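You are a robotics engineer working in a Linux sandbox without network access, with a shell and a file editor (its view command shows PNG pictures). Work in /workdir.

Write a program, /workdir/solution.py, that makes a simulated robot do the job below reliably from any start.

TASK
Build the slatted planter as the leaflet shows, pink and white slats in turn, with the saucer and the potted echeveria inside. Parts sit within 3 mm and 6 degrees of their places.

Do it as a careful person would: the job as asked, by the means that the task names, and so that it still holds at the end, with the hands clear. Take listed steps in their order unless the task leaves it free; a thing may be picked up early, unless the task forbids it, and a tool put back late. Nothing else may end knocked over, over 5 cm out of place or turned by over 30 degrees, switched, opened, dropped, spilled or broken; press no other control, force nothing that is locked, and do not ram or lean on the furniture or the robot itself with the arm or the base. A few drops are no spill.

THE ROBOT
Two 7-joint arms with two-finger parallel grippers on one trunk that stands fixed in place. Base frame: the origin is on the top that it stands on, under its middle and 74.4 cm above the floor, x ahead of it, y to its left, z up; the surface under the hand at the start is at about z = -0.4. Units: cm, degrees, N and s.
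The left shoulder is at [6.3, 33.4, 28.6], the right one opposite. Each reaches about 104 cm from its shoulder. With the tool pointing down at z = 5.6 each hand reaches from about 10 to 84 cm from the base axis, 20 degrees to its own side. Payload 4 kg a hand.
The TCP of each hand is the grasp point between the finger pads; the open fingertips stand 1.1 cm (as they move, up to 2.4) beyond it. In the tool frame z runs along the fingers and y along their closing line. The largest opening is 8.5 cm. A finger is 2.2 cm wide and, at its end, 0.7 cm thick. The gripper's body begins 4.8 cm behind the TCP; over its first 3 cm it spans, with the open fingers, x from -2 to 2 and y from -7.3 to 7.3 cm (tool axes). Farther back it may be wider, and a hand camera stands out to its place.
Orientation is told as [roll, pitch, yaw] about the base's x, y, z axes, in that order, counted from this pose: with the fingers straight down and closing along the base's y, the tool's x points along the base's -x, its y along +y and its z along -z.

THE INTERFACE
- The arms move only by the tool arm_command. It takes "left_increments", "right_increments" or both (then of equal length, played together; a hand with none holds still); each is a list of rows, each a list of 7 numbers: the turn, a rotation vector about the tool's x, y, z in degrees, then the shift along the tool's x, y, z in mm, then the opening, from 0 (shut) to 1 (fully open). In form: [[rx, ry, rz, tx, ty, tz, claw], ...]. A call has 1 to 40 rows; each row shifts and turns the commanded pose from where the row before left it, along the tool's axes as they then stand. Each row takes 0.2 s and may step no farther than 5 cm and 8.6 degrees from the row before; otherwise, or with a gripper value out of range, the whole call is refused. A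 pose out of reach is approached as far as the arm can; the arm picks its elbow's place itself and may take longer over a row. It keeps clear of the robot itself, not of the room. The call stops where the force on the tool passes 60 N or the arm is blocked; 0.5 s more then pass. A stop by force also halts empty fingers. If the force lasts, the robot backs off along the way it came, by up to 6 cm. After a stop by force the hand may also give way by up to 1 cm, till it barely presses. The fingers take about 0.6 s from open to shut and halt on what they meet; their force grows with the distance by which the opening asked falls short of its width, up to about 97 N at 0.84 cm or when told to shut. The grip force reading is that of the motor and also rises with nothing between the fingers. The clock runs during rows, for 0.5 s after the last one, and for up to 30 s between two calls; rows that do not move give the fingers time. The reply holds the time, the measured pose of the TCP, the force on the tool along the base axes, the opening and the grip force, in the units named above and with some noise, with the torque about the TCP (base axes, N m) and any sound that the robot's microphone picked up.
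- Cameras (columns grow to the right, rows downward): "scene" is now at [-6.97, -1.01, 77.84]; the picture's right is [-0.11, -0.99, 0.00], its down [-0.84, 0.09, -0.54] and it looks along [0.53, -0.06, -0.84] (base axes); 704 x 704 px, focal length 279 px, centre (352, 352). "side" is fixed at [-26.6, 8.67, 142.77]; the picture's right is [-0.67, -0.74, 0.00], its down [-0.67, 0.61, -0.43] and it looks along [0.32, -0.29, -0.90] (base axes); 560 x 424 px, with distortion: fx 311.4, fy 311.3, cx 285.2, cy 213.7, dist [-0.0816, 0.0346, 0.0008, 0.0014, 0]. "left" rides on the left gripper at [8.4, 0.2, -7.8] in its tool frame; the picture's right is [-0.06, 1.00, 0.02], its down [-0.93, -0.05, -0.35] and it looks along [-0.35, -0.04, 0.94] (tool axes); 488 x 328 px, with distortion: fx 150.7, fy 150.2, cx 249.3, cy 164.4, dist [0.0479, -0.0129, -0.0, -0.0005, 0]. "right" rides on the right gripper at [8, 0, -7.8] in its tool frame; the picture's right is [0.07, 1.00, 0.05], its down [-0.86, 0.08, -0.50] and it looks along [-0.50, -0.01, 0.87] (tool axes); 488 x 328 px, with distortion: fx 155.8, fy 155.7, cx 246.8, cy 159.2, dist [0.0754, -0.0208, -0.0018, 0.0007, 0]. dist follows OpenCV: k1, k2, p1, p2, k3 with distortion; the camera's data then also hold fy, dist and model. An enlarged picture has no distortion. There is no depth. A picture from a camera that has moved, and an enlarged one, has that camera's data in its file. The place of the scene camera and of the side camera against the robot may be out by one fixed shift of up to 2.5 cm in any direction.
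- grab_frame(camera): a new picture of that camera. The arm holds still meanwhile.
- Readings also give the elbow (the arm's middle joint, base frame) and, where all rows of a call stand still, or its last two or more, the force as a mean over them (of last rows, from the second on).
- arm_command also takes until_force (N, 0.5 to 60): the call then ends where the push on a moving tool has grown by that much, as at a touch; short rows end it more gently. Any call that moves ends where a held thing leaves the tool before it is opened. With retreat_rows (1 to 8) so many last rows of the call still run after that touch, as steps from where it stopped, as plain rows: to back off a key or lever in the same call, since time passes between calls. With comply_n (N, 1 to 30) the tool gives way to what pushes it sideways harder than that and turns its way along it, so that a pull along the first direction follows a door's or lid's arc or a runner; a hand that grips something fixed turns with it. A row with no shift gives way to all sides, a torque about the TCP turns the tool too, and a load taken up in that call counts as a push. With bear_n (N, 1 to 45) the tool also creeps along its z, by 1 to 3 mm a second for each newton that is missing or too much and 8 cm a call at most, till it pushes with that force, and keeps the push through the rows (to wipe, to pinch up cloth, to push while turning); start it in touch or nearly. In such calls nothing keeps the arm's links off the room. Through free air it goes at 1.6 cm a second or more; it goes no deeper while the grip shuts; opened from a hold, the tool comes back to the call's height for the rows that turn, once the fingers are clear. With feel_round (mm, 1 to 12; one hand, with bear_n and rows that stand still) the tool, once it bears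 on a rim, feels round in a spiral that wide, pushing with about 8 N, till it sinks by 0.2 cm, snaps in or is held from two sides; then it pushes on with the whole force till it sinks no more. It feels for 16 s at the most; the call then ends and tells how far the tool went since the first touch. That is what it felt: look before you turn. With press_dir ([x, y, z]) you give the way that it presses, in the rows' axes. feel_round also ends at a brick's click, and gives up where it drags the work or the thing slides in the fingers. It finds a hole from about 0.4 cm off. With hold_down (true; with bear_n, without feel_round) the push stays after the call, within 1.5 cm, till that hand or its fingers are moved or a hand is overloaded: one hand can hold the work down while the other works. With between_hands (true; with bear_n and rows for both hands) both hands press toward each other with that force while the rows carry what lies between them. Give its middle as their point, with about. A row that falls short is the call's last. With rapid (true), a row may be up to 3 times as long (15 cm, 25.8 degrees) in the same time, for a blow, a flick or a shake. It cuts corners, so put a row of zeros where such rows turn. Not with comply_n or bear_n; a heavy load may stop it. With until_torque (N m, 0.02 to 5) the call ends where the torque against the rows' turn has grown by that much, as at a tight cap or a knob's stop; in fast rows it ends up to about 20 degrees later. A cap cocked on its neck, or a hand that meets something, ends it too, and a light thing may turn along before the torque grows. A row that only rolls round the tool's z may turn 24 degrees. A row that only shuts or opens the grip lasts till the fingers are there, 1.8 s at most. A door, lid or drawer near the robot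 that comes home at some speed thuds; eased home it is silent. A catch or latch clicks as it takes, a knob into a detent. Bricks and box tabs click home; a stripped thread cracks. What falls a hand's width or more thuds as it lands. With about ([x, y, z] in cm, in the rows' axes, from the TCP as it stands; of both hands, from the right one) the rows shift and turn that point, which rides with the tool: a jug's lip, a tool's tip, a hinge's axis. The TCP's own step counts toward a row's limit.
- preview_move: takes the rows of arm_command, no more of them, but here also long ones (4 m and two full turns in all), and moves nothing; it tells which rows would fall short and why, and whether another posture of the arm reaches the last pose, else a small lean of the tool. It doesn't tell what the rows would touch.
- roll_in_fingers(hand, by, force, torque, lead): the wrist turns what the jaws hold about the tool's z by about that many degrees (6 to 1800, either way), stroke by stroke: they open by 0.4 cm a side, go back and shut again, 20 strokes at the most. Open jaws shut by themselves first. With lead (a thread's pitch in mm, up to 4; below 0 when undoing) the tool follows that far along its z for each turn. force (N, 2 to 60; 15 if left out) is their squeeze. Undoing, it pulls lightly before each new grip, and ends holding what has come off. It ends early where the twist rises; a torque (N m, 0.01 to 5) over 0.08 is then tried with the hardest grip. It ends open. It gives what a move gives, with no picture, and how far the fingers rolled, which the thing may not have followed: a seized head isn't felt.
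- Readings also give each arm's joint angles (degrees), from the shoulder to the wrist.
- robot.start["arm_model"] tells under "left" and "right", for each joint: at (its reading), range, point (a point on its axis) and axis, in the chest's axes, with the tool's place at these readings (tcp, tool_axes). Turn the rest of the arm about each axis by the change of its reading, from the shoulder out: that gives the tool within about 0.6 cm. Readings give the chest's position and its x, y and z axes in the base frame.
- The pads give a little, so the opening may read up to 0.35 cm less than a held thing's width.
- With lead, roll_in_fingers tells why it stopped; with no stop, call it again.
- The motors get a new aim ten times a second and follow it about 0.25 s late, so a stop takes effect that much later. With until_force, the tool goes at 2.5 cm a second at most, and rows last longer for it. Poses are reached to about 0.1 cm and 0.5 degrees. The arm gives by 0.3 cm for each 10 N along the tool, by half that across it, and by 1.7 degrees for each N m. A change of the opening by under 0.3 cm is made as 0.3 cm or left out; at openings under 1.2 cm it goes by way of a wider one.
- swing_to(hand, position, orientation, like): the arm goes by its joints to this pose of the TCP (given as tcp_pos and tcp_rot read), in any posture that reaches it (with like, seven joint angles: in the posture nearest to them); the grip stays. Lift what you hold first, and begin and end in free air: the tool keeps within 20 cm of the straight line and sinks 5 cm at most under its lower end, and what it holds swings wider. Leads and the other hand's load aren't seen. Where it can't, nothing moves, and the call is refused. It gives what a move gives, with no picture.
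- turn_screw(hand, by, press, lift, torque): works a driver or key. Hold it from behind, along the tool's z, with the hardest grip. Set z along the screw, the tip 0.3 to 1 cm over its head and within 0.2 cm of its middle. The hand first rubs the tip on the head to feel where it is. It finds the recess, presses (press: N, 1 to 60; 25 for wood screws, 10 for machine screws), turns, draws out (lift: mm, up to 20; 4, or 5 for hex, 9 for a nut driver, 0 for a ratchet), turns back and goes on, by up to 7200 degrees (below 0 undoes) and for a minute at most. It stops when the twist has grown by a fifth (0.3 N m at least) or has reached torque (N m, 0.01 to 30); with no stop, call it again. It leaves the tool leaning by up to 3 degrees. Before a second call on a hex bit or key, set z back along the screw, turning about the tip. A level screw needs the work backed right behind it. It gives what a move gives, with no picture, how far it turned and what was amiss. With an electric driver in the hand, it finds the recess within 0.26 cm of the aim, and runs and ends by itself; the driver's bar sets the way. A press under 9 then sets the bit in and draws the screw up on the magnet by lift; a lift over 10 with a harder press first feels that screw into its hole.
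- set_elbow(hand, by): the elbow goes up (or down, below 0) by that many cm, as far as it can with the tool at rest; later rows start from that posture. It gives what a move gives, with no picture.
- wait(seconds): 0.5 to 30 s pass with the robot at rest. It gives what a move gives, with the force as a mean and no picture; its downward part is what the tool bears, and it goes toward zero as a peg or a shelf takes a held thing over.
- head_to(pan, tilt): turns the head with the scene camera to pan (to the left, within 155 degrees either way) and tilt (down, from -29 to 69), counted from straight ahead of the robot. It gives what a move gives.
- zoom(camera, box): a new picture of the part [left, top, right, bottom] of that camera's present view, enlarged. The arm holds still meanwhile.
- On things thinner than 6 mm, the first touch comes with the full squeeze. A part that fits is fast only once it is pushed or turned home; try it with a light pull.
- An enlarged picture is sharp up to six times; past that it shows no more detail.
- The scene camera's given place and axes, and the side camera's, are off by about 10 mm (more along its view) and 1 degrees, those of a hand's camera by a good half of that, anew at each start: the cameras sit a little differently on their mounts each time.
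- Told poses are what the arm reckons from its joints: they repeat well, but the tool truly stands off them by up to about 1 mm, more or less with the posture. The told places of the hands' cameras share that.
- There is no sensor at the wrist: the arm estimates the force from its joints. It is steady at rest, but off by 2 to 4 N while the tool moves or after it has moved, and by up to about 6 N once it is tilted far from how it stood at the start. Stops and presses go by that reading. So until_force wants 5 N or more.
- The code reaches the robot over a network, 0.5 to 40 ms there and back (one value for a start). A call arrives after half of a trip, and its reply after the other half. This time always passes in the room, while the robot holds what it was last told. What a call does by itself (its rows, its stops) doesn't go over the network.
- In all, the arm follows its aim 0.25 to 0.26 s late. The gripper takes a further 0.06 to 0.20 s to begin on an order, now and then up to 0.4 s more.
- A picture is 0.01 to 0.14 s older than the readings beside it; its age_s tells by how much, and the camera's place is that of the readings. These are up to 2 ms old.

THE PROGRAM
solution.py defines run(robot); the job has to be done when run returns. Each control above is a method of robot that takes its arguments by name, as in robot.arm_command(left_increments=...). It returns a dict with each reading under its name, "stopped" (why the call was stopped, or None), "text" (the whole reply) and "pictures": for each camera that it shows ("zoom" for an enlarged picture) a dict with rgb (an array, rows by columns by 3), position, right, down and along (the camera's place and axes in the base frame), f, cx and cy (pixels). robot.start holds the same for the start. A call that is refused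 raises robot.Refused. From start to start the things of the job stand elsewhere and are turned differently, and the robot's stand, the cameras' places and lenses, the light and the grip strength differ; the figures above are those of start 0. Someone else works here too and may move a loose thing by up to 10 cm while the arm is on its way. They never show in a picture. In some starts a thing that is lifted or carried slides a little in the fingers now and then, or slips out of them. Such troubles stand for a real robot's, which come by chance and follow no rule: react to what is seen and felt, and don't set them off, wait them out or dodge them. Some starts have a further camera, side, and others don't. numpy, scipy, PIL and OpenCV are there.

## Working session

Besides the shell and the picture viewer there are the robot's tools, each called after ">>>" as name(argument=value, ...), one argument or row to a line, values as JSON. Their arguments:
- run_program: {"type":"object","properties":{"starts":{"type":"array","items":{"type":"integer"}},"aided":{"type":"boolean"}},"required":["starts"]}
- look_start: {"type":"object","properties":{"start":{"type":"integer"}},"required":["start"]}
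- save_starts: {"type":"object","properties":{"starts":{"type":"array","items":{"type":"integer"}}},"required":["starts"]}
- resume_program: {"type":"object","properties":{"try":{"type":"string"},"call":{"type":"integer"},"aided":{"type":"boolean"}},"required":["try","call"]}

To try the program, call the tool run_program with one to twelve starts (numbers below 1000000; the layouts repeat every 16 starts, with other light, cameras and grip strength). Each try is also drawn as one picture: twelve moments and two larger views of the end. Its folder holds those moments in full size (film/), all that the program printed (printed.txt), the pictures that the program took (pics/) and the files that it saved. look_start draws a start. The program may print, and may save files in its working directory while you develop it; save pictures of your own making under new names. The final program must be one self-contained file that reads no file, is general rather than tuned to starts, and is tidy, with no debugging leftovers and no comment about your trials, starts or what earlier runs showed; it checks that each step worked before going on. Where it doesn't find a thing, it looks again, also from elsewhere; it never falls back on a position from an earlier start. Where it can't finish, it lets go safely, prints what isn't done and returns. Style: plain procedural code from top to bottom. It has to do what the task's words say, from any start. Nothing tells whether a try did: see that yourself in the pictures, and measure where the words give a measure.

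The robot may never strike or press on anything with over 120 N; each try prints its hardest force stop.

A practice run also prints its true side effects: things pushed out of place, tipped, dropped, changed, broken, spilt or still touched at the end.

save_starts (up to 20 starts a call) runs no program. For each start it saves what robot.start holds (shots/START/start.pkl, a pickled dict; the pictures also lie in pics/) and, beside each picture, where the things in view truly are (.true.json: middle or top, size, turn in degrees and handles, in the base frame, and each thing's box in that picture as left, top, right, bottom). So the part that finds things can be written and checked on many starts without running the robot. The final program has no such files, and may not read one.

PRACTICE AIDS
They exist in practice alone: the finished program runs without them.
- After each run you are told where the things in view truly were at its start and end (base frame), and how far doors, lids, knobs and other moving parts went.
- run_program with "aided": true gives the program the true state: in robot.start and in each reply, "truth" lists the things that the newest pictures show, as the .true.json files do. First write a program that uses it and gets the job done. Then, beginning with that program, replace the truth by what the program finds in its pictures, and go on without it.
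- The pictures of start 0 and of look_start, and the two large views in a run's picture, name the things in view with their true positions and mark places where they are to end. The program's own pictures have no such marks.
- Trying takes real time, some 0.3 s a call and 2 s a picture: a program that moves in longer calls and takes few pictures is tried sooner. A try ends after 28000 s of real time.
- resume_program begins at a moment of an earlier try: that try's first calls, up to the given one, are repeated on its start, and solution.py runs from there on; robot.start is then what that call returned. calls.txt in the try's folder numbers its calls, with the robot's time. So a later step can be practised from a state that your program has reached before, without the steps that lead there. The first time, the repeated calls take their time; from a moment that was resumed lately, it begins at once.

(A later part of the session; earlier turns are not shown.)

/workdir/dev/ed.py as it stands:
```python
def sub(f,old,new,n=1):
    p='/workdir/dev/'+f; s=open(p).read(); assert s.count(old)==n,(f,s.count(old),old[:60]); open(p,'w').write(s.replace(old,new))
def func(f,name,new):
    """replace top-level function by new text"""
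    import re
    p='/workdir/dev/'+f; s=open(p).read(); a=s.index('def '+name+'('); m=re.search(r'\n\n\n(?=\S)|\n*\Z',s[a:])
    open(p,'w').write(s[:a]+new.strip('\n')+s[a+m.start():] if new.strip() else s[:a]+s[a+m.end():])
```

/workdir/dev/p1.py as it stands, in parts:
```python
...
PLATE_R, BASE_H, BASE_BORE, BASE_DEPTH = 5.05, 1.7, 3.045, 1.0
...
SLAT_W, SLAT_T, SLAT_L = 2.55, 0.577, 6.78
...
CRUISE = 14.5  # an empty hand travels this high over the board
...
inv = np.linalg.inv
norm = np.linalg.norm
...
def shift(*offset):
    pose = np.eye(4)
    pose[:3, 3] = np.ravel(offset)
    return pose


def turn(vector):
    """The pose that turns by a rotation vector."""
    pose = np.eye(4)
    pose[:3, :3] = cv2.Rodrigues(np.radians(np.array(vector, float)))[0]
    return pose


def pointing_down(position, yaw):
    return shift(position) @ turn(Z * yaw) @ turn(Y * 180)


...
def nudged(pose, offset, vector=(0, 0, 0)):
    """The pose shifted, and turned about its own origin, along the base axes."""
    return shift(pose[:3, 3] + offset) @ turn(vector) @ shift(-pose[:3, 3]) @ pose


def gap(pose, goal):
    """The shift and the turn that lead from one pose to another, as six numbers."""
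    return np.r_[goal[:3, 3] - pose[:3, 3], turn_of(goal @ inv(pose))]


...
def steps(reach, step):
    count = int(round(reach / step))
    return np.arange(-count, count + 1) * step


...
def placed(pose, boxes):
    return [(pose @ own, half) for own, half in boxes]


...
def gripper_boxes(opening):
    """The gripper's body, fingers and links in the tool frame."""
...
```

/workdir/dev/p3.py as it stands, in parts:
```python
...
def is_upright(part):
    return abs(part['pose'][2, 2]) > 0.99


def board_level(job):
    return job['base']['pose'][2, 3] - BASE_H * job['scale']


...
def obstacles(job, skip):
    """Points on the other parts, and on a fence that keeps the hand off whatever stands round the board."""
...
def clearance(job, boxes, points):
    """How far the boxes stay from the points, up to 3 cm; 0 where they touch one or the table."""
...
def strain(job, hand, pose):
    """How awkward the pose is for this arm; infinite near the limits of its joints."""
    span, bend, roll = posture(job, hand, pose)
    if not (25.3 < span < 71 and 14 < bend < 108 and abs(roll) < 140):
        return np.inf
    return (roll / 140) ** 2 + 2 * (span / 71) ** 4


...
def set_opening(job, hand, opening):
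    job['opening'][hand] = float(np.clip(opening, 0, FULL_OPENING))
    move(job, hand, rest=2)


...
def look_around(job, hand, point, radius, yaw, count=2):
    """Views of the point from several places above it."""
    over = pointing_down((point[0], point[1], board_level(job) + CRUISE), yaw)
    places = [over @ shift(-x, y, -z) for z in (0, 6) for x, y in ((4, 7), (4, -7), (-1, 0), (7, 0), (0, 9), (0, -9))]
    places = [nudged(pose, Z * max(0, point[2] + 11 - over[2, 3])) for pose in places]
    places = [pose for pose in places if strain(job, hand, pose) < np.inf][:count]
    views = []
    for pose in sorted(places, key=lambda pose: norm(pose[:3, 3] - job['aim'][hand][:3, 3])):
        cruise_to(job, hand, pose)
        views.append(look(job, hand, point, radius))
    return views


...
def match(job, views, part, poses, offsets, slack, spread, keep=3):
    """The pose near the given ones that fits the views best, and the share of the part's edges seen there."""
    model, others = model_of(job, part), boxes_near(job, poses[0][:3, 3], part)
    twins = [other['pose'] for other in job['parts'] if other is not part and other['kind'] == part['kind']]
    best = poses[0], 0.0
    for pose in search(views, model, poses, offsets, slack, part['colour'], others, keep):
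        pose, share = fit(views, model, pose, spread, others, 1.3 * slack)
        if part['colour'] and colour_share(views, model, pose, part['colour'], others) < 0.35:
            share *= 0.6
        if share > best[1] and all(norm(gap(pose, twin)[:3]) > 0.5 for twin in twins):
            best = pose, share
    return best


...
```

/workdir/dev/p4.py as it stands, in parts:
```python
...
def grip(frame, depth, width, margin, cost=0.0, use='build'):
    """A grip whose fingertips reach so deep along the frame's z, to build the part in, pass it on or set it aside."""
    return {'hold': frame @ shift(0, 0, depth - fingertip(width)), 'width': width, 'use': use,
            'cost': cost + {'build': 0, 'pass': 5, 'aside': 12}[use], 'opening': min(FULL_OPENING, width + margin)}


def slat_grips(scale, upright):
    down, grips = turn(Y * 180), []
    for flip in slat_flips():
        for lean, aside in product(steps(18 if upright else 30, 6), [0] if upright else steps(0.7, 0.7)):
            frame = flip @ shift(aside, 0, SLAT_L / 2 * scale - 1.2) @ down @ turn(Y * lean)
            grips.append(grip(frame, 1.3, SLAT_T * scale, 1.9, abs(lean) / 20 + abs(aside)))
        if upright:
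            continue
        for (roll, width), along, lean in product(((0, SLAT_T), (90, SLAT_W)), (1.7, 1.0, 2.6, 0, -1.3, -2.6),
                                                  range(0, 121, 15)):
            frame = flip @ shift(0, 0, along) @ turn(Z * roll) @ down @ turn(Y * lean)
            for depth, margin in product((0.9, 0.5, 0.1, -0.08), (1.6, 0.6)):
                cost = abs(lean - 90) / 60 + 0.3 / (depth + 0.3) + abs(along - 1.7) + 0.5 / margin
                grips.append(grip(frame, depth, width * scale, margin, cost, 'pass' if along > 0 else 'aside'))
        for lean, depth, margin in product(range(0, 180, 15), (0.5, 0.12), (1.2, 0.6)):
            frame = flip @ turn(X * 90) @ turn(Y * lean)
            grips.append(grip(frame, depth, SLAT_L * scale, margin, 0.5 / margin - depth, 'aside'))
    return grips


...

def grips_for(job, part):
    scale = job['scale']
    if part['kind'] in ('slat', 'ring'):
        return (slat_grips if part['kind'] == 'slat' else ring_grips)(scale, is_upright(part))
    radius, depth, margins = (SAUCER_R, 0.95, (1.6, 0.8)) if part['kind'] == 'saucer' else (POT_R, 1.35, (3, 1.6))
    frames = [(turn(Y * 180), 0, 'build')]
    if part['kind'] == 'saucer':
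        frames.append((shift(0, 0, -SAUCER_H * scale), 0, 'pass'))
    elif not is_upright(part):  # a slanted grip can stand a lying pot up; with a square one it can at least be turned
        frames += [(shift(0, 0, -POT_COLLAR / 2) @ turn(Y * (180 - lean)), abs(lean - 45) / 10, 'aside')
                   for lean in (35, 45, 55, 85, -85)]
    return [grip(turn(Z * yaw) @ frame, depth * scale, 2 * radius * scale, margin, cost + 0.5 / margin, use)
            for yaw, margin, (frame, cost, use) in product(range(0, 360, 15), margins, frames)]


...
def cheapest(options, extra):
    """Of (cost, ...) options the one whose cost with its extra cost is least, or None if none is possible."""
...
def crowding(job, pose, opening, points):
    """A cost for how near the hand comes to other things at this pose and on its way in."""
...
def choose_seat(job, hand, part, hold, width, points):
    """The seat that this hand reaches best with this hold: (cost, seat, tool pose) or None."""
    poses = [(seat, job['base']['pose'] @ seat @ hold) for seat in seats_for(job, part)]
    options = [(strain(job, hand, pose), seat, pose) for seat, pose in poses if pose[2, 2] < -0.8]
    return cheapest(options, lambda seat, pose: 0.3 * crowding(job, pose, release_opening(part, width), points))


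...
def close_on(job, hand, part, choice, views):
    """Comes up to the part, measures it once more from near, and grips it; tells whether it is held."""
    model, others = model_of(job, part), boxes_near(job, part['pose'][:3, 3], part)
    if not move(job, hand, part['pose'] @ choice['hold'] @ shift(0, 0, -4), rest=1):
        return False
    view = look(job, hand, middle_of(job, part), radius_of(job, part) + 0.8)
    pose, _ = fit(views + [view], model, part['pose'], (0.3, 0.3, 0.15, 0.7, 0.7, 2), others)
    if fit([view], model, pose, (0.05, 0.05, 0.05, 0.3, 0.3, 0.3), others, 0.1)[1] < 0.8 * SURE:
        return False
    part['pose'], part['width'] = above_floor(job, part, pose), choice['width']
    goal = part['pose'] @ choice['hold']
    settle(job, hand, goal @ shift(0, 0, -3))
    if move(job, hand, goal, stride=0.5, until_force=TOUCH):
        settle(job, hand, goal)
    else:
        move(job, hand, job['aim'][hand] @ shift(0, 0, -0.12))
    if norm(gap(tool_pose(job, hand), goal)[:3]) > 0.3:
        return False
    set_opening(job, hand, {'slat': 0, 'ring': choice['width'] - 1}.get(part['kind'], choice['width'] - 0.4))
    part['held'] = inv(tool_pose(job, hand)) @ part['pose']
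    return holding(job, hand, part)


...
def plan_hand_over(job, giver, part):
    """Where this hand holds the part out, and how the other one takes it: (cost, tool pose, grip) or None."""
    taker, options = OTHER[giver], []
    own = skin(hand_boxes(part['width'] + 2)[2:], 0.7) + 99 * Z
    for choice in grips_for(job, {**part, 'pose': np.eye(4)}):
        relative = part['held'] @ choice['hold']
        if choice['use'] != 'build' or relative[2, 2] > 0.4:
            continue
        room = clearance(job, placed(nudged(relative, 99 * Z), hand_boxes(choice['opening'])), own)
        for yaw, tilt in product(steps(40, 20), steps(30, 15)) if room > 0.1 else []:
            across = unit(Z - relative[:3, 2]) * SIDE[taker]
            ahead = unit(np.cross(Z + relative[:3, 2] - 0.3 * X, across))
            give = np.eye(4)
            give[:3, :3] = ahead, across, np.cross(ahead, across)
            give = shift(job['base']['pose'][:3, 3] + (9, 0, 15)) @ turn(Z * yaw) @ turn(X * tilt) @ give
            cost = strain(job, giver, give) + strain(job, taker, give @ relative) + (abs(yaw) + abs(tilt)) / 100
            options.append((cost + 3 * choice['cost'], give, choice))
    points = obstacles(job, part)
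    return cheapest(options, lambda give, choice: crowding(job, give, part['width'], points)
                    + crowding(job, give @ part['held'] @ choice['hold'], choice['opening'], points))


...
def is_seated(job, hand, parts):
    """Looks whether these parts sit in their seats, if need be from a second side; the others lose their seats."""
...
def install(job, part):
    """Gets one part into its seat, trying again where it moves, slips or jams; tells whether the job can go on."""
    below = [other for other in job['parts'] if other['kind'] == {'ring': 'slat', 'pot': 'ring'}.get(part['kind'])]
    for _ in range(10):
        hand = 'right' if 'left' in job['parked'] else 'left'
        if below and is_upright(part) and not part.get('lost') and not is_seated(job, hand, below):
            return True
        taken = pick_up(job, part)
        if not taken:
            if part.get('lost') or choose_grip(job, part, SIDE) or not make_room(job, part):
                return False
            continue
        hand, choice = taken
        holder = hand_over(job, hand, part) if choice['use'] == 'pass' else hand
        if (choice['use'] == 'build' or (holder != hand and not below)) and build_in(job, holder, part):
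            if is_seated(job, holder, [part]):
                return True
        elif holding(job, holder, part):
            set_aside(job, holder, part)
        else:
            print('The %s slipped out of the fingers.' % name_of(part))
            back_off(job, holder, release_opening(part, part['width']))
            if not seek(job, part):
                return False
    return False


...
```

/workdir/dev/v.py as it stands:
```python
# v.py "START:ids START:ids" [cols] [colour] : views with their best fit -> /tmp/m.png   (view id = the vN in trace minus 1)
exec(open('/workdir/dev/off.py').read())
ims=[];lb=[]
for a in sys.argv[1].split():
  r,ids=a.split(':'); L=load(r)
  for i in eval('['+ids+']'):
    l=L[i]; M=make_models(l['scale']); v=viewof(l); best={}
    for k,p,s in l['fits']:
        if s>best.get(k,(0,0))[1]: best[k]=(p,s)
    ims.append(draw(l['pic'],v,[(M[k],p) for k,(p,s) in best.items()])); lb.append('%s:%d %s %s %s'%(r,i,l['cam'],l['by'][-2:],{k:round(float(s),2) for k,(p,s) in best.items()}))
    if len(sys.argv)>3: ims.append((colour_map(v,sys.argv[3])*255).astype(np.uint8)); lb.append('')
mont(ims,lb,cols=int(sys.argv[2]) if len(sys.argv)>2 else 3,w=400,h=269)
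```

View /tmp/m.png

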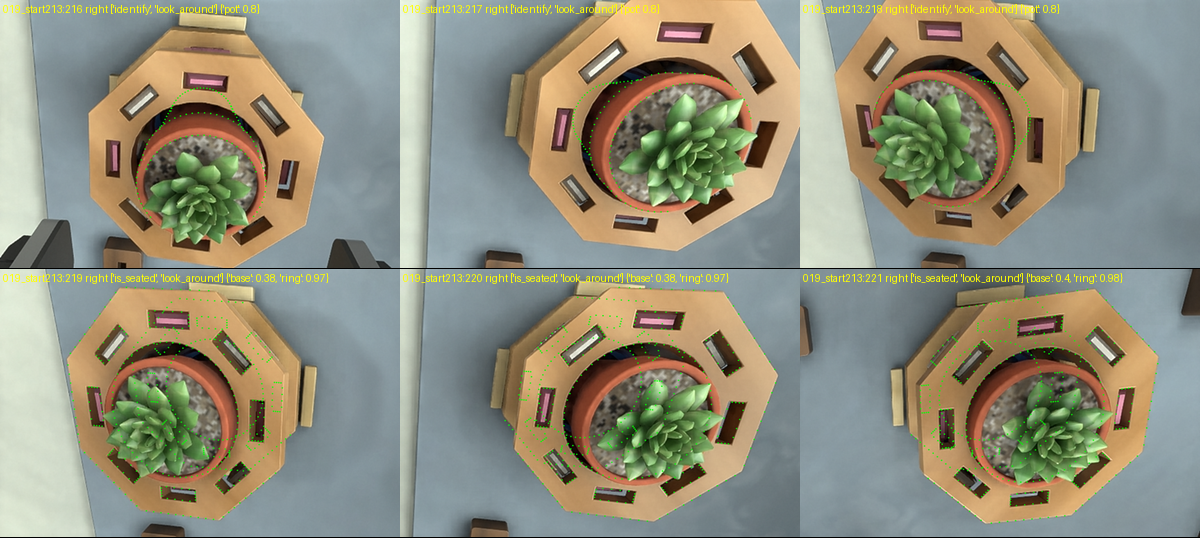

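```bash
cd /workdir/runs && t(){ awk -v a=$2 -v b=$3 '{v=substr($2,2)+0} v>=a && v<=b' $(ls -d 019_*$1)/trace.txt | grep -v "^ *[0-9.]* v[0-9]* *match" | cut -c1-200; }; echo 210; t 210 52 61 | grep -v "choose_grip.*None" | tail -12; echo 212; t 212 55 95 | grep -v "choose_grip.*None"| head -50
```

```text
210
 312.2 v52   choose_grip slat/pink@[25.78 -4.63  4.25] -> (0.87 right grip([   0.    -0.    -3.2   -0.    -0.  -180. ] w0.56 o2.5 build)) 
 315.8 v54   choose_grip slat/pink@[25.78 -4.62  4.29] -> (0.88 right grip([   0.    -0.    -3.2   -0.    -0.  -180. ] w0.56 o2.5 build)) 
 327.0 v55   close_on right slat/pink@[25.78 -4.62  4.29] -> True 
 332.8 v55    TESTDROP 1 left the tool at [  29.25    3.21   10.45 -177.07  -31.06    0.7 ]
 332.8 v55   carry_to right slat/pink@[25.77 -4.62  4.28] -> False 
 335.0 v55   > seek slat/pink@[29.15  3.11  7.36]
 346.1 v56    likely_places slat/pink@[29.15  3.11  7.36] -> [1] cpu2
 352.6 v59    identify slat/pink@[29.15  3.11  7.36] -> True cpu18
 352.6 v59   seek slat/pink@[29.15  3.11  7.36] -> True cpu20
 374.8 v61   > make_room slat/pink@[25.21  3.53  1.12]
 374.8 v61   make_room slat/pink@[25.21  3.53  1.12] -> False cpu35
 374.8 v61  install slat/pink@[25.78 -4.63  4.25] -> False cpu62
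212
 256.1 v57    identify slat/pink@[27.66 19.17 12.48] -> True cpu17
 256.1 v57   seek slat/pink@[27.66 19.17 12.48] -> True cpu19
 277.9 v59   > make_room slat/pink@[30.18 25.97  1.42]
 277.9 v59    choose_grip slat/pink@[30.18 25.97  1.42] -> (8.28 left grip([  0.    2.2  -2.3  58.1  58.1 -75.7] w2.60 o4.2 pass)) 
 277.9 v59    choose_grip slat/white@[26.97 25.14  4.14] -> (0.87 left grip([ 0.1  0.  -3.3  0.  -6.   0. ] w0.59 o2.5 build)) 
 277.9 v59    choose_grip slat/white@[26.97 25.14  4.14] -> (0.87 left grip([ 0.1  0.  -3.3  0.  -6.   0. ] w0.59 o2.5 build)) 
 287.2 v61    choose_grip slat/white@[26.94 25.19  4.17] -> (0.89 left grip([ 0.1  0.  -3.3  0.  -6.   0. ] w0.59 o2.5 build)) 
 297.3 v62    close_on left slat/white@[26.94 25.19  4.17] -> True 
 297.3 v62    > set_aside left slat/white@[26.94 25.19  4.18]
 302.2 v62     carry_to left slat/white@[26.94 25.19  4.18] -> True 
 302.2 v63     held True change [ 0.    0.    0.   -0.13 -0.    0.1 ] shares [0.55] w 0.55 23.7 TRUE-EST [0.04 0.03 0.04] tilt 0
 311.1 v63    set_aside left slat/white@[26.94 25.19  4.18] -> None 
 311.1 v63   make_room slat/pink@[30.18 25.97  1.42] -> True 
 311.1 v63   choose_grip slat/pink@[30.18 25.97  1.42] -> (8.28 left grip([  0.    2.2  -2.3  58.1  58.1 -75.7] w2.60 o4.2 pass)) 
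 311.1 v63   > seek slat/pink@[30.18 25.97  1.42]
 314.2 v64    likely_places slat/pink@[30.18 25.97  1.42] -> [1] cpu2
 319.9 v67    identify slat/pink@[30.18 25.97  1.42] -> True cpu16
 319.9 v67   seek slat/pink@[30.18 25.97  1.42] -> True cpu18
 319.9 v67   choose_grip slat/pink@[30.19 25.97  1.48] -> (8.22 left grip([  0.    2.2  -2.3  58.1  58.1 -75.7] w2.60 o4.2 pass)) 
 319.9 v67   > seek slat/pink@[30.19 25.97  1.48]
 337.7 v68    likely_places slat/pink@[30.19 25.97  1.48] -> [1] cpu2
 343.5 v71    identify slat/pink@[30.19 25.97  1.48] -> True cpu17
 343.5 v71   seek slat/pink@[30.19 25.97  1.48] -> True cpu19
 343.5 v71   choose_grip slat/pink@[30.21 25.96  1.51] -> (8.16 left grip([  0.    2.2  -2.3  58.1  58.1 -75.7] w2.60 o4.2 pass)) 
 343.5 v71   > seek slat/pink@[30.21 25.96  1.51]
 362.7 v72    likely_places slat/pink@[30.21 25.96  1.51] -> [1] 
 368.4 v75    identify slat/pink@[30.21 25.96  1.51] -> True cpu15
 368.4 v75   seek slat/pink@[30.21 25.96  1.51] -> True cpu17
 368.4 v75   choose_grip slat/pink@[30.19 25.97  1.45] -> (8.39 left grip([  0.    2.2  -2.3  58.1  58.1 -75.7] w2.60 o4.2 pass)) 
 368.4 v75   > seek slat/pink@[30.19 25.97  1.45]
 385.7 v76    likely_places slat/pink@[30.19 25.97  1.45] -> [1] cpu2
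 391.5 v79    identify slat/pink@[30.19 25.97  1.45] -> True cpu17
 391.5 v79   seek slat/pink@[30.19 25.97  1.45] -> True cpu19
 391.5 v79   choose_grip slat/pink@[30.2  25.98  1.47] -> (8.25 left grip([  0.    2.2  -2.3  58.1  58.1 -75.7] w2.60 o4.2 pass)) 
 391.5 v79   > seek slat/pink@[30.2  25.98  1.47]
 410.7 v80    likely_places slat/pink@[30.2  25.98  1.47] -> [1] cpu2
 416.7 v83    identify slat/pink@[30.2  25.98  1.47] -> True cpu17
 416.7 v83   seek slat/pink@[30.2  25.98  1.47] -> True cpu19
 416.7 v83   choose_grip slat/pink@[30.2  25.97  1.48] -> (8.27 left grip([  0.    2.2  -2.3  58.1  58.1 -75.7] w2.60 o4.2 pass)) 
 416.7 v83   > seek slat/pink@[30.2  25.97  1.48]
 435.1 v84    likely_places slat/pink@[30.2  25.97  1.48] -> [1] cpu2
 441.0 v87    identify slat/pink@[30.2  25.97  1.48] -> True cpu16
 441.0 v87   seek slat/pink@[30.2  25.97  1.48] -> True cpu18
 441.0 v87   choose_grip slat/pink@[30.19 25.97  1.41] -> (8.55 left grip([  0.    2.2  -2.3  58.1  58.1 -75.7] w2.60 o4.2 pass)) 
 441.0 v87   > seek slat/pink@[30.19 25.97  1.41]
 459.1 v88    likely_places slat/pink@[30.19 25.97  1.41] -> [1] cpu2
 464.9 v91    identify slat/pink@[30.19 25.97  1.41] -> True cpu17
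 464.9 v91   seek slat/pink@[30.19 25.97  1.41] -> True cpu19
 464.9 v91   choose_grip slat/pink@[30.19 25.98  1.49] -> (8.24 left grip([  0.    2.2  -2.3  58.1  58.1 -75.7] w2.60 o4.2 pass)) 
 464.9 v91   > seek slat/pink@[30.19 25.98  1.49]
```

```bash
cd /workdir/dev && python v.py "019_start210:57,59,60 019_start215:101,102,154" 3
```

```text
(no output)
```

View /tmp/m.png

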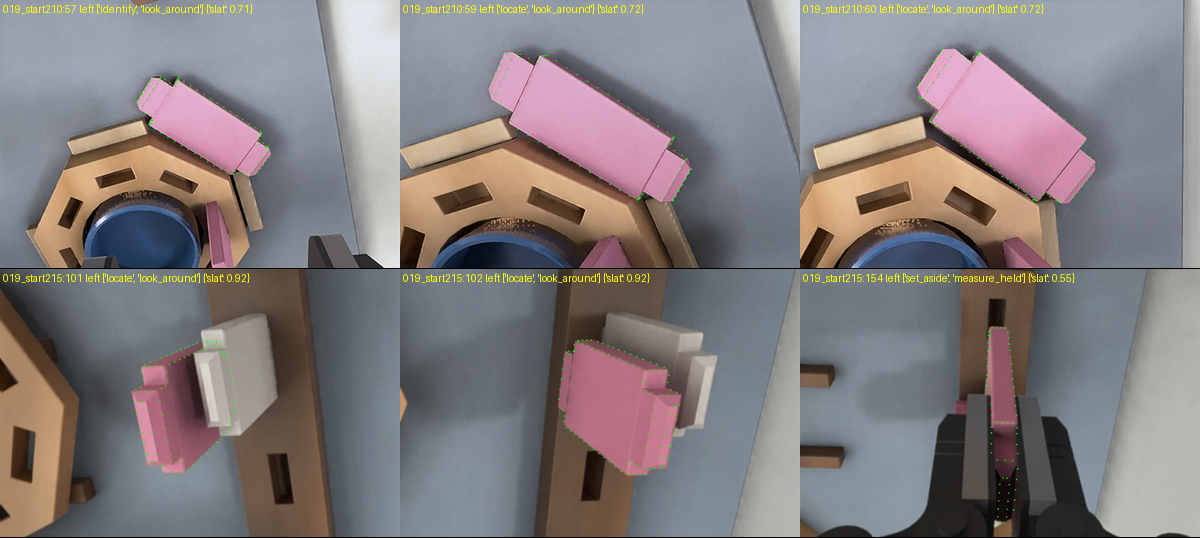

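```bash
cd /workdir/runs && t(){ awk -v a=$2 -v b=$3 '{v=substr($2,2)+0} v>=a && v<=b' $(ls -d 019_*$1)/trace.txt | cut -c1-260; }; t 212 63 68; echo; t 218 193 215 | grep -v "choose_grip.*None" | grep -v " match "| head -40; grep -h "MOVE FAILED\|REFUSED" 019_*/trace.txt | cut -c1-330
```

```text
 302.2 v63     held True change [ 0.    0.    0.   -0.13 -0.    0.1 ] shares [0.55] w 0.55 23.7 TRUE-EST [0.04 0.03 0.04] tilt 0
 311.1 v63    set_aside left slat/white@[26.94 25.19  4.18] -> None 
 311.1 v63   make_room slat/pink@[30.18 25.97  1.42] -> True 
 311.1 v63   choose_grip slat/pink@[30.18 25.97  1.42] -> (8.28 left grip([  0.    2.2  -2.3  58.1  58.1 -75.7] w2.60 o4.2 pass)) 
 311.1 v63   match slat/pink@[30.18 25.97  1.42] -> ([ 30.18  25.97   1.42  31.02 -84.77 -99.81] 0.00) 
 311.1 v63   > seek slat/pink@[30.18 25.97  1.42]
 314.2 v64     match slat/pink@[30.18 25.97  1.42] -> ([30.15 26.1   0.57 85.29 37.43 37.37] 0.53) cpu2
 314.2 v64    likely_places slat/pink@[30.18 25.97  1.42] -> [1] cpu2
 319.9 v67     match slat/pink@[30.18 25.97  1.42] -> ([ 30.19  25.97   1.48  31.41 -84.97 -99.57] 0.77) cpu16
 319.9 v67     match slat/pink@[30.18 25.97  1.42] -> ([ 30.19  25.97   1.48  31.73 -84.99 -99.82] 0.77) 
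 319.9 v67    identify slat/pink@[30.18 25.97  1.42] -> True cpu16
 319.9 v67   seek slat/pink@[30.18 25.97  1.42] -> True cpu18
 319.9 v67   choose_grip slat/pink@[30.19 25.97  1.48] -> (8.22 left grip([  0.    2.2  -2.3  58.1  58.1 -75.7] w2.60 o4.2 pass)) 
 319.9 v67   match slat/pink@[30.19 25.97  1.48] -> ([ 30.19  25.97   1.48  31.73 -84.99 -99.82] 0.00) 
 319.9 v67   > seek slat/pink@[30.19 25.97  1.48]
 337.7 v68     match slat/pink@[30.19 25.97  1.48] -> ([30.08 26.1   0.56 85.06 37.02 37.13] 0.60) cpu2
 337.7 v68    likely_places slat/pink@[30.19 25.97  1.48] -> [1] cpu2

1084.2 v193  planter True [ 0.13 -0.03  0.21] [0.7  0.7  0.24]
1084.2 v193  seated True [('[ 0.02 -0.02 -0.07 -0.16  0.11  0.59]', np.float64(0.76))] TRUE-EST [-0.01  0.1  -0.01] tilt 0
1084.2 v193 install slat/white@[23.78 -5.71  3.75] -> True cpu21
1084.2 v193 > install slat/white@[31.25 26.85  3.77]
1084.2 v193  choose_grip slat/white@[31.25 26.85  3.77] -> (1.31 left grip([ 0.   0.  -3.2  0.  -0.   0. ] w0.56 o2.5 build)) 
1096.6 v195  choose_grip slat/white@[31.27 26.86  3.8 ] -> (1.01 left grip([ 0.   0.  -3.2  0.  -0.   0. ] w0.56 o2.5 build)) 
1106.6 v196  close_on left slat/white@[31.27 26.86  3.8 ] -> True 
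1110.5 v196   TESTDROP 0 left the tool at [  31.32   26.82   13.48  112.01 -140.82   -0.12]
1110.5 v196  carry_to left slat/white@[31.26 26.86  3.8 ] -> False 
1113.0 v196  > seek slat/white@[31.31 26.83 10.32]
1115.1 v197   likely_places slat/white@[31.31 26.83 10.32] -> [2] cpu2
1121.3 v200   identify slat/white@[31.31 26.83 10.32] -> False cpu28
1153.2 v203   identify slat/white@[31.31 26.83 10.32] -> True cpu29
1153.2 v203  seek slat/white@[31.31 26.83 10.32] -> True cpu59
1185.7 v205  > seek slat/white@[30.64 23.11  0.83]
1187.2 v206   likely_places slat/white@[30.64 23.11  0.83] -> [3] 
1193.1 v209   identify slat/white@[30.64 23.11  0.83] -> True cpu28
1193.1 v209  seek slat/white@[30.64 23.11  0.83] -> True cpu29
1225.5 v211  > seek slat/white@[30.99 22.15  0.75]
1227.1 v212   likely_places slat/white@[30.99 22.15  0.75] -> [3] 
1233.2 v215   identify slat/white@[30.99 22.15  0.75] -> False cpu26
 354.9 v68    REFUSED swing_to it found no way there; nothing moved
1138.0 v210  MOVE FAILED left [  13.23  -27.     16.07 -173.87   46.59    0.  ] at [ 14.9  -23.86  16.27 173.58 -47.    -0.23] [74.6, 43.6, -12.4, 69.8, 9.1, 67.4, -56.8] None ['left hand out of reach, approached as far as the arm can', "left joints allow a turn about the tool's z of"]
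1138.9 v211   MOVE FAILED left [ 14.9  -23.86  28.   173.58 -47.    -0.23] at [ 14.93 -23.93  16.77 173.46 -46.97  -0.12] [74.5, 43.3, -12.5, 69.4, 9.0, 68.0, -56.7] None ['left hand out of reach, approached as far as the arm can', "left joints allow a turn about the tool's z of"]
1214.8 v224    MOVE FAILED left [  33.24  -13.57   10.73 -162.33   12.9   -57.  ] at [  33.26  -13.55   10.76 -162.58   12.86  -56.96] [66.5, 46.7, -23.0, 95.5, 66.6, 64.0, -118.4] stopped in row 4 (left hand): the held thing left the tool; the commanded pose is now the  ["left joints allow a turn about the tool's z of", 'stoppe
1358.8 v249   MOVE FAILED right [  37.47   -6.61   18.58 -166.28  -68.88    0.66] at [ 37.42  -6.53  18.59 165.88  69.05  -0.81] [19.1, 24.9, -29.2, 102.5, 14.4, 56.9, -8.8] stopped in row 5 (right hand): the held thing left the tool; the commanded pose is now the ["right joints allow a turn about the tool's z of", 'stopped in r
 203.3 v38    MOVE FAILED right [  30.12  -28.44   15.98 -116.06 -137.52    0.13] at [ 30.15 -28.42  15.91 115.52 137.42   0.4 ] [-50.7, 17.3, -72.8, 132.4, 24.2, 44.6, 60.8] stopped in row 5 (right hand): the held thing left the tool; the commanded pose is now the ["right joints allow a turn about the tool's z of", 'stopped in 
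 515.7 v100   MOVE FAILED left  at [ 25.64 -12.58   2.9  178.88 -12.18  -2.74] [46.4, 50.3, -31.6, 94.6, 32.1, 44.6, -84.2] stopped in row 1 (left hand): the force on the tool passed its limit at 66 N (the readings ["left joints allow a turn about the tool's z of", 'stops so far', 'stopped in row 1 (left hand)']
 585.2 v110   MOVE FAILED left  at [  25.3   -15.71    2.91 -179.64    9.57    2.51] [49.7, 52.8, -31.1, 88.0, 31.1, 48.9, -85.7] stopped in row 2 (left hand): the held thing left the tool; the commanded pose is now the  ["left joints allow a turn about the tool's z of", 'stops so far', 'stopped in row 2 (left hand)']
 608.4 v114   MOVE FAILED left  at [  25.46  -15.4     2.92   -8.46 -179.3    -0.04] [35.5, 67.8, -65.6, 88.5, 64.7, 67.9, 71.4] stopped in row 2 (left hand): the held thing left the tool; the commanded pose is now the  ["left joints allow a turn about the tool's z of", 'stops so far', 'stopped in row 2 (left hand)']
 802.6 v143   MOVE FAILED left  at [ 26.02 -17.58   2.23 178.07  15.77  -3.44] [58.5, 51.2, -14.6, 85.4, 12.8, 44.5, -87.0] stopped in row 1 (left hand): the force on the tool passed its limit at 60 N (the readings ["left joints allow a turn about the tool's z of", 'stops so far', 'stopped in row 1 (left hand)']
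 886.0 v144   MOVE FAILED left  at [ 27.47  10.39   3.69 -26.13 177.89   3.69] [18.9, 39.2, -40.0, 128.5, 52.0, 32.8, 63.4] stopped in row 2 (left hand): the force on the tool passed its limit at 88 N (the readings ["left joints allow a turn about the tool's z of", 'stops so far', 'stopped in row 2 (left hand)']
```

```bash
cd /workdir/runs && t(){ awk -v a=$2 -v b=$3 '{v=substr($2,2)+0} v>=a && v<=b' $(ls -d 019_*$1)/trace.txt | cut -c1-200; }; t 218 97 120 | grep "choose_grip\|close_on\|FAILED"; t 218 140 148 | grep "choose_grip\|close_on\|FAILED"; echo; t 222 141 150 | grep "choose_grip\|close_on\|FAILED"; echo; t 214 207 212 | grep -v " match "; cd ../dev; python v.py "019_start218:99,109,142 019_start222:143 019_start218:201,207" 3
```

```text
 503.2 v99   choose_grip slat/pink@[ 25.34 -12.26   0.38] -> (18.06 left grip([  -0.     1.6    0.     0.   127.3 -127.3] w6.63 o7.2 aside)) 
 515.7 v100   MOVE FAILED left  at [ 25.64 -12.58   2.9  178.88 -12.18  -2.74] [46.4, 50.3, -31.6, 94.6, 32.1, 44.6, -84.2] stopped in row 1 (left hand): the force on the tool passed its limit at 66 N
 515.7 v100  close_on left slat/pink@[ 25.34 -12.26   0.38] -> False 
 518.7 v100  choose_grip slat/pink@[ 25.34 -12.25   0.37] -> (20.58 left grip([ 0.   1.6 -0.  90.  -0.   0. ] w6.63 o7.2 aside)) 
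 542.1 v106  choose_grip slat/pink@[ 25.16 -15.62   0.39] -> (14.26 left grip([  -0.     1.6    0.     0.   127.3 -127.3] w6.63 o7.8 aside)) 
 573.6 v109  choose_grip slat/pink@[ 25.13 -15.56   0.38] -> (14.11 left grip([  -0.     1.6    0.     0.   127.3 -127.3] w6.63 o7.8 aside)) 
 585.2 v110   MOVE FAILED left  at [  25.3   -15.71    2.91 -179.64    9.57    2.51] [49.7, 52.8, -31.1, 88.0, 31.1, 48.9, -85.7] stopped in row 2 (left hand): the held thing left the tool; the comman
 585.2 v110  close_on left slat/pink@[ 25.13 -15.56   0.38] -> False 
 588.2 v110  choose_grip slat/pink@[ 25.13 -15.56   0.37] -> (16.68 left grip([ 0.   1.6 -0.  90.  -0.   0. ] w6.63 o7.8 aside)) 
 596.5 v113  choose_grip slat/pink@[ 25.31 -15.2    0.35] -> (16.58 left grip([ 0.   1.6 -0.  90.  -0.   0. ] w6.63 o7.8 aside)) 
 608.4 v114   MOVE FAILED left  at [  25.46  -15.4     2.92   -8.46 -179.3    -0.04] [35.5, 67.8, -65.6, 88.5, 64.7, 67.9, 71.4] stopped in row 2 (left hand): the held thing left the tool; the command
 608.4 v114  close_on left slat/pink@[ 25.31 -15.2    0.35] -> False 
 611.0 v114  choose_grip slat/pink@[ 25.31 -15.2    0.35] -> (19.03 left grip([  -0.     1.6    0.     0.   127.3 -127.3] w6.63 o7.8 aside)) 
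 619.6 v117  choose_grip slat/pink@[ 25.33 -14.48   0.36] -> (17.15 left grip([  -0.     1.6    0.     0.   127.3 -127.3] w6.63 o7.2 aside)) 
 632.0 v118  close_on left slat/pink@[ 25.33 -14.48   0.36] -> True 
 644.0 v119  choose_grip slat/pink@[35.87 -8.44  0.39] -> (6.61 right grip([ -0.    2.3   1.7  69.3 -69.3  69.3] w2.49 o4.1 pass)) 
 788.8 v142  choose_grip slat/pink@[ 25.85 -17.63   0.4 ] -> (14.77 left grip([  -0.     1.6    0.     0.   127.3 -127.3] w6.63 o7.8 aside)) 
 802.6 v143   MOVE FAILED left  at [ 26.02 -17.58   2.23 178.07  15.77  -3.44] [58.5, 51.2, -14.6, 85.4, 12.8, 44.5, -87.0] stopped in row 1 (left hand): the force on the tool passed its limit at 60 N
 802.6 v143  close_on left slat/pink@[ 25.85 -17.63   0.4 ] -> True 
 809.2 v143  choose_grip slat/pink@[ 33.35 -11.67   3.46] -> (6.04 right grip([ -0.    1.5   1.7  69.3 -69.3  69.3] w2.49 o4.1 pass)) 

 850.9 v141  choose_grip slat/white@[30.04 11.21  1.13] -> (11.26 left grip([ -0.    2.4   2.6  69.3 -69.3  69.3] w2.64 o3.2 pass)) 
 874.3 v143  choose_grip slat/white@[30.06 11.15  1.12] -> (11.16 left grip([ -0.    2.4   2.6  69.3 -69.3  69.3] w2.64 o3.2 pass)) 
 886.0 v144   MOVE FAILED left  at [ 27.47  10.39   3.69 -26.13 177.89   3.69] [18.9, 39.2, -40.0, 128.5, 52.0, 32.8, 63.4] stopped in row 2 (left hand): the force on the tool passed its limit at 88 N
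 886.0 v144  close_on left slat/white@[30.06 11.15  1.12] -> False 
 888.5 v144  choose_grip slat/white@[30.05 11.16  1.12] -> (12.93 right grip([ -0.    2.2   2.6  69.3 -69.3  69.3] w2.64 o3.2 pass)) 
 918.1 v150  choose_grip slat/white@[30.06 12.07  1.11] -> (11.31 left grip([ -0.    2.2   2.6  69.3 -69.3  69.3] w2.64 o4.2 pass)) 

1128.2 v207  planter True [-0.15 -0.08  0.56] [0.85 0.85 0.36]
1128.2 v207  seated True [('[ 0.   -0.   -0.01  0.32  0.16  0.11]', np.float64(0.96))] TRUE-EST [ 0.07 -0.07  0.09] tilt 0
1128.2 v207 install ring/wood@[46.25 25.28  1.82] -> True cpu7
1128.2 v207 > install pot/clay@[ 20.19 -22.94   7.92]
1131.0 v209  planter True [-0.15 -0.08  0.61] [0.86 0.86 0.37]
1131.0 v209  seated True [('[ 0.    0.   -0.    0.27  0.16  0.08]', np.float64(0.96))] TRUE-EST [ 0.07 -0.07  0.09] tilt 0
1131.0 v209  choose_grip pot/clay@[ 20.19 -22.94   7.92] -> (1.94 left grip([   0.    -0.    -0.7   -0.    -0.  -150. ] w5.33 o6.9 build)) cpu2
1138.0 v210  MOVE FAILED left [  13.23  -27.     16.07 -173.87   46.59    0.  ] at [ 14.9  -23.86  16.27 173.58 -47.    -0.23] [74.6, 43.6, -12.4, 69.8, 9.1, 67.4, -56.8] None ['left hand out of reach
1138.0 v211  > seek pot/clay@[ 20.19 -22.94   7.92]
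1138.9 v211   MOVE FAILED left [ 14.9  -23.86  28.   173.58 -47.    -0.23] at [ 14.93 -23.93  16.77 173.46 -46.97  -0.12] [74.5, 43.3, -12.5, 69.4, 9.0, 68.0, -56.7] None ['left hand out of reach, app
1149.0 v212   spot_upright pot/clay@[ 20.19 -22.94   7.92] -> True 
```

View /tmp/m.png

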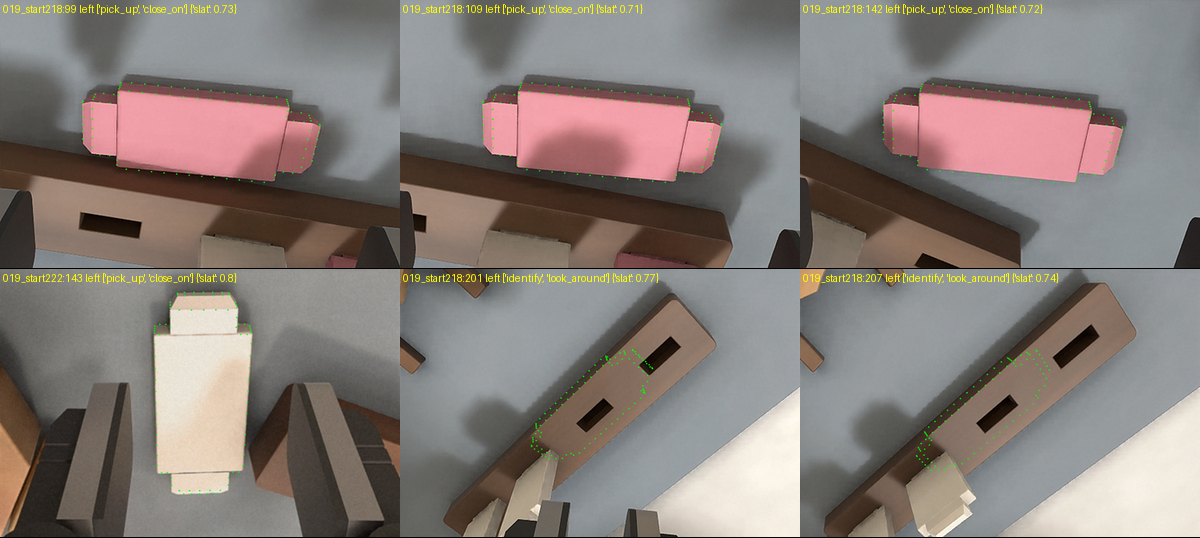

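```bash
cd /workdir/dev && cp -r /workdir/dev /tmp/dev_bak_019 && cat > /tmp/e.py <<'EOF'
import sys; sys.path.insert(0,'/workdir/dev')
from ed import *
sub('p4.py','''        for lean, depth, margin in product(range(0, 180, 15), (0.5, 0.12), (1.2, 0.6)):
            frame = flip @ turn(X * 90) @ turn(Y * lean)
            grips.append(grip(frame, depth, SLAT_L * scale, margin, 0.5 / margin - depth, 'aside'))
''','''        for lean, aside, depth, margin in product(range(0, 180, 15), steps(0.9, 0.9), (0.5, 0.2), (1.2, 0.6)):
            frame = flip @ turn(X * 90) @ turn(Y * lean) @ shift(aside, 0, 0)
            grips.append(grip(frame, depth, SLAT_L * scale, margin, 0.5 / margin - depth + abs(aside), 'aside'))
''')
sub('p4.py','''def grips_for(job, part):
    scale = job['scale']
    if part['kind'] in ('slat', 'ring'):
        return (slat_grips if part['kind'] == 'slat' else ring_grips)(scale, is_upright(part))
''','''def grips_for(job, part, upright):
    """The usual grips for the part as it stands upright, or all its grips."""
    scale = job['scale']
    if part['kind'] in ('slat', 'ring'):
        return (slat_grips if part['kind'] == 'slat' else ring_grips)(scale, upright)
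''')
sub('p4.py',"    elif not is_upright(part):  # a slanted","    elif not upright:  # a slanted")
func('p4.py','choose_grip','''
def choose_grip(job, part, hands, usual=True):
    """The best hand and grip for the part as it lies: (cost, hand, grip) or None."""
    points, options, upright = obstacles(job, part), [], usual and is_upright(part)
    for option, hand in product(grips_for(job, part, upright), hands):
        pose = part['pose'] @ option['hold']
        if pose[2, 2] < -0.6:
            cost = max(strain(job, hand, pose), strain(job, hand, pose @ shift(0, 0, -4)))
            cost += option['cost'] + 0.3 * (hand in job['parked']) + 3 * (1 + pose[2, 2])
            for who, tried in part.get('failed', []):
                if norm(gap(pose, tried)[:3]) < 0.8 and abs(pose[:3, 1] @ tried[:3, 1]) > 0.9:
                    cost += 2 + (who == hand and pose[:3, 0] @ tried[:3, 0] > 0.9)
            options.append((cost, hand, option))

    def extra(hand, option):
        pose = part['pose'] @ option['hold']
        if not clearance(job, placed(pose, gripper_boxes(option['width'])), points):
            return np.inf
        cost = crowding(job, pose, option['opening'], points)
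        if option['use'] == 'build' and cost < np.inf:
            cost += (choose_seat(job, hand, part, option['hold'], option['width'], points) or (np.inf,))[0]
        return cost

    return cheapest(options, extra) or (choose_grip(job, part, hands, False) if upright else None)
''')
sub('p4.py',"grips_for(job, {**part, 'pose': np.eye(4)})","grips_for(job, part, True)")
sub('p4.py',"""    set_opening(job, hand, {'slat': 0, 'ring': choice['width'] - 1}.get(part['kind'], choice['width'] - 0.4))
""","""    set_opening(job, hand, choice['width'] - (1 if part['kind'] == 'ring' or choice['width'] < 1 else 0.4))
""")
sub('p4.py',"""        if below and is_upright(part) and not part.get('lost') and not is_seated(job, hand, below):
            return True
""","""        on_top = part['kind'] == 'ring' and norm(gap(part['pose'], job['base']['pose'])[:2]) < PLATE_R
        if below and is_upright(part) and not (on_top or part.get('lost') or is_seated(job, hand, below)):
            return True
""")
sub('p3.py','''    over = pointing_down((point[0], point[1], board_level(job) + CRUISE), yaw)
    places = [over @ shift(-x, y, -z) for z in (0, 6) for x, y in ((4, 7), (4, -7), (-1, 0), (7, 0), (0, 9), (0, -9))]
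    places = [nudged(pose, Z * max(0, point[2] + 11 - over[2, 3])) for pose in places]
''','''    over = pointing_down((point[0], point[1], max(board_level(job) + CRUISE, point[2] + 11)), yaw)
    places = [over @ turn(Z * roll) @ shift(-x, y, -z) for roll in (0, 50, -50, 100, -100, 180) for z in (0, 6)
              for x, y in ((4, 7), (4, -7), (-1, 0), (7, 0), (0, 9), (0, -9))]
''')
sub('p3.py','''        if share > best[1] and all(norm(gap(pose, twin)[:3]) > 0.5 for twin in twins):
            best = pose, share
''','''        buried = part['kind'] == 'slat' and any((abs(inv(own) @ pose)[:3, 3] < half).all() for own, half in others)
        if share > best[1] and not buried:
            best = pose, share
''')
sub('p3.py','''    twins = [other['pose'] for other in job['parts'] if other is not part and other['kind'] == part['kind']]
''','')
EOF
python /tmp/e.py; cat t9.py
```

```text
exec(open('/workdir/dev/off.py').read())
rng=np.random.default_rng(int(sys.argv[1])); res=[]
for r in sys.argv[2:]:
    L=[l for l in load(r) if 'close_on' in l['by']][1:9]
    for n in range(25):
        job=jobof(L[rng.integers(8)]); job['parked']=set()
        p=[q for q in job['parts'] if q['kind']=='slat' and 'seat' not in q]; p=p[rng.integers(len(p))]
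        src=p['pose'][:3,3].copy(); 
        if rng.random()<.35: src+=(job['base']['pose'][:3,3]-src)*rng.random()
        pts=obstacles(job,p)
        while True:
            c=src+np.r_[rng.normal(0,3.5,2),0]; c[2]=floor_under(job,c)+.29*job['scale']
            p['pose']=shift(c)@turn(Z*rng.uniform(0,360))@turn(X*90)
            flat=pts.copy(); flat[:,2]=c[2]+1
            if abs(off_board(job,c)-2)>2 and clearance(job,placed(nudged(p['pose'],Z),model_of(job,p)['boxes']),flat): break
        g=choose_grip(job,p,SIDE); k=g[2]['use'] if g else None
        if not g:
            job['parts']=[q for q in job['parts'] if q is p or q['kind']!='slat']
            k='room' if choose_grip(job,p,SIDE) else 'NONE'
            print(r,k,carry(inv(job['base']['pose']),c)[:2],round(heading((inv(job['base']['pose'])@p['pose'])[:,2])%180),c[:2])
        res.append(k)
print({k:res.count(k) for k in set(res)})
```

```bash
cd /workdir/dev && diff <(cat /tmp/dev_bak_019/p[34].py) <(cat p3.py p4.py) | grep '^[<>]' | cut -c1-150 | head -70
```

```text
<     over = pointing_down((point[0], point[1], board_level(job) + CRUISE), yaw)
<     places = [over @ shift(-x, y, -z) for z in (0, 6) for x, y in ((4, 7), (4, -7), (-1, 0), (7, 0), (0, 9), (0, -9))]
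<     places = [nudged(pose, Z * max(0, point[2] + 11 - over[2, 3])) for pose in places]
>     over = pointing_down((point[0], point[1], max(board_level(job) + CRUISE, point[2] + 11)), yaw)
>     places = [over @ turn(Z * roll) @ shift(-x, y, -z) for roll in (0, 50, -50, 100, -100, 180) for z in (0, 6)
>               for x, y in ((4, 7), (4, -7), (-1, 0), (7, 0), (0, 9), (0, -9))]
<     twins = [other['pose'] for other in job['parts'] if other is not part and other['kind'] == part['kind']]
<         if share > best[1] and all(norm(gap(pose, twin)[:3]) > 0.5 for twin in twins):
>         buried = part['kind'] == 'slat' and any((abs(inv(own) @ pose)[:3, 3] < half).all() for own, half in others)
>         if share > best[1] and not buried:
<         for lean, depth, margin in product(range(0, 180, 15), (0.5, 0.12), (1.2, 0.6)):
<             frame = flip @ turn(X * 90) @ turn(Y * lean)
<             grips.append(grip(frame, depth, SLAT_L * scale, margin, 0.5 / margin - depth, 'aside'))
>         for lean, aside, depth, margin in product(range(0, 180, 15), steps(0.9, 0.9), (0.5, 0.2), (1.2, 0.6)):
>             frame = flip @ turn(X * 90) @ turn(Y * lean) @ shift(aside, 0, 0)
>             grips.append(grip(frame, depth, SLAT_L * scale, margin, 0.5 / margin - depth + abs(aside), 'aside'))
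< def grips_for(job, part):
> def grips_for(job, part, upright):
>     """The usual grips for the part as it stands upright, or all its grips."""
<         return (slat_grips if part['kind'] == 'slat' else ring_grips)(scale, is_upright(part))
>         return (slat_grips if part['kind'] == 'slat' else ring_grips)(scale, upright)
<     elif not is_upright(part):  # a slanted grip can stand a lying pot up; with a square one it can at least be turned
>     elif not upright:  # a slanted grip can stand a lying pot up; with a square one it can at least be turned
< def choose_grip(job, part, hands):
> def choose_grip(job, part, hands, usual=True):
<     points, options = obstacles(job, part), []
<     for option, hand in product(grips_for(job, part), hands):
>     points, options, upright = obstacles(job, part), [], usual and is_upright(part)
>     for option, hand in product(grips_for(job, part, upright), hands):
<             failures = sum(2 + (who == hand and pose[:3, 0] @ tried[:3, 0] > 0.9) for who, tried in part.get('failed', [])
<                            if norm(gap(pose, tried)[:3]) < 0.8 and abs(pose[:3, 1] @ tried[:3, 1]) > 0.9)
<             cost += option['cost'] + failures + 0.3 * (hand in job['parked']) + 3 * (1 + pose[2, 2])
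>             cost += option['cost'] + 0.3 * (hand in job['parked']) + 3 * (1 + pose[2, 2])
>             for who, tried in part.get('failed', []):
>                 if norm(gap(pose, tried)[:3]) < 0.8 and abs(pose[:3, 1] @ tried[:3, 1]) > 0.9:
>                     cost += 2 + (who == hand and pose[:3, 0] @ tried[:3, 0] > 0.9)
<     return cheapest(options, extra)
>     return cheapest(options, extra) or (choose_grip(job, part, hands, False) if upright else None)
<     set_opening(job, hand, {'slat': 0, 'ring': choice['width'] - 1}.get(part['kind'], choice['width'] - 0.4))
>     set_opening(job, hand, choice['width'] - (1 if part['kind'] == 'ring' or choice['width'] < 1 else 0.4))
<     for choice in grips_for(job, {**part, 'pose': np.eye(4)}):
>     for choice in grips_for(job, part, True):
<         if below and is_upright(part) and not part.get('lost') and not is_seated(job, hand, below):
>         on_top = part['kind'] == 'ring' and norm(gap(part['pose'], job['base']['pose'])[:2]) < PLATE_R
>         if below and is_upright(part) and not (on_top or part.get('lost') or is_seated(job, hand, below)):
```

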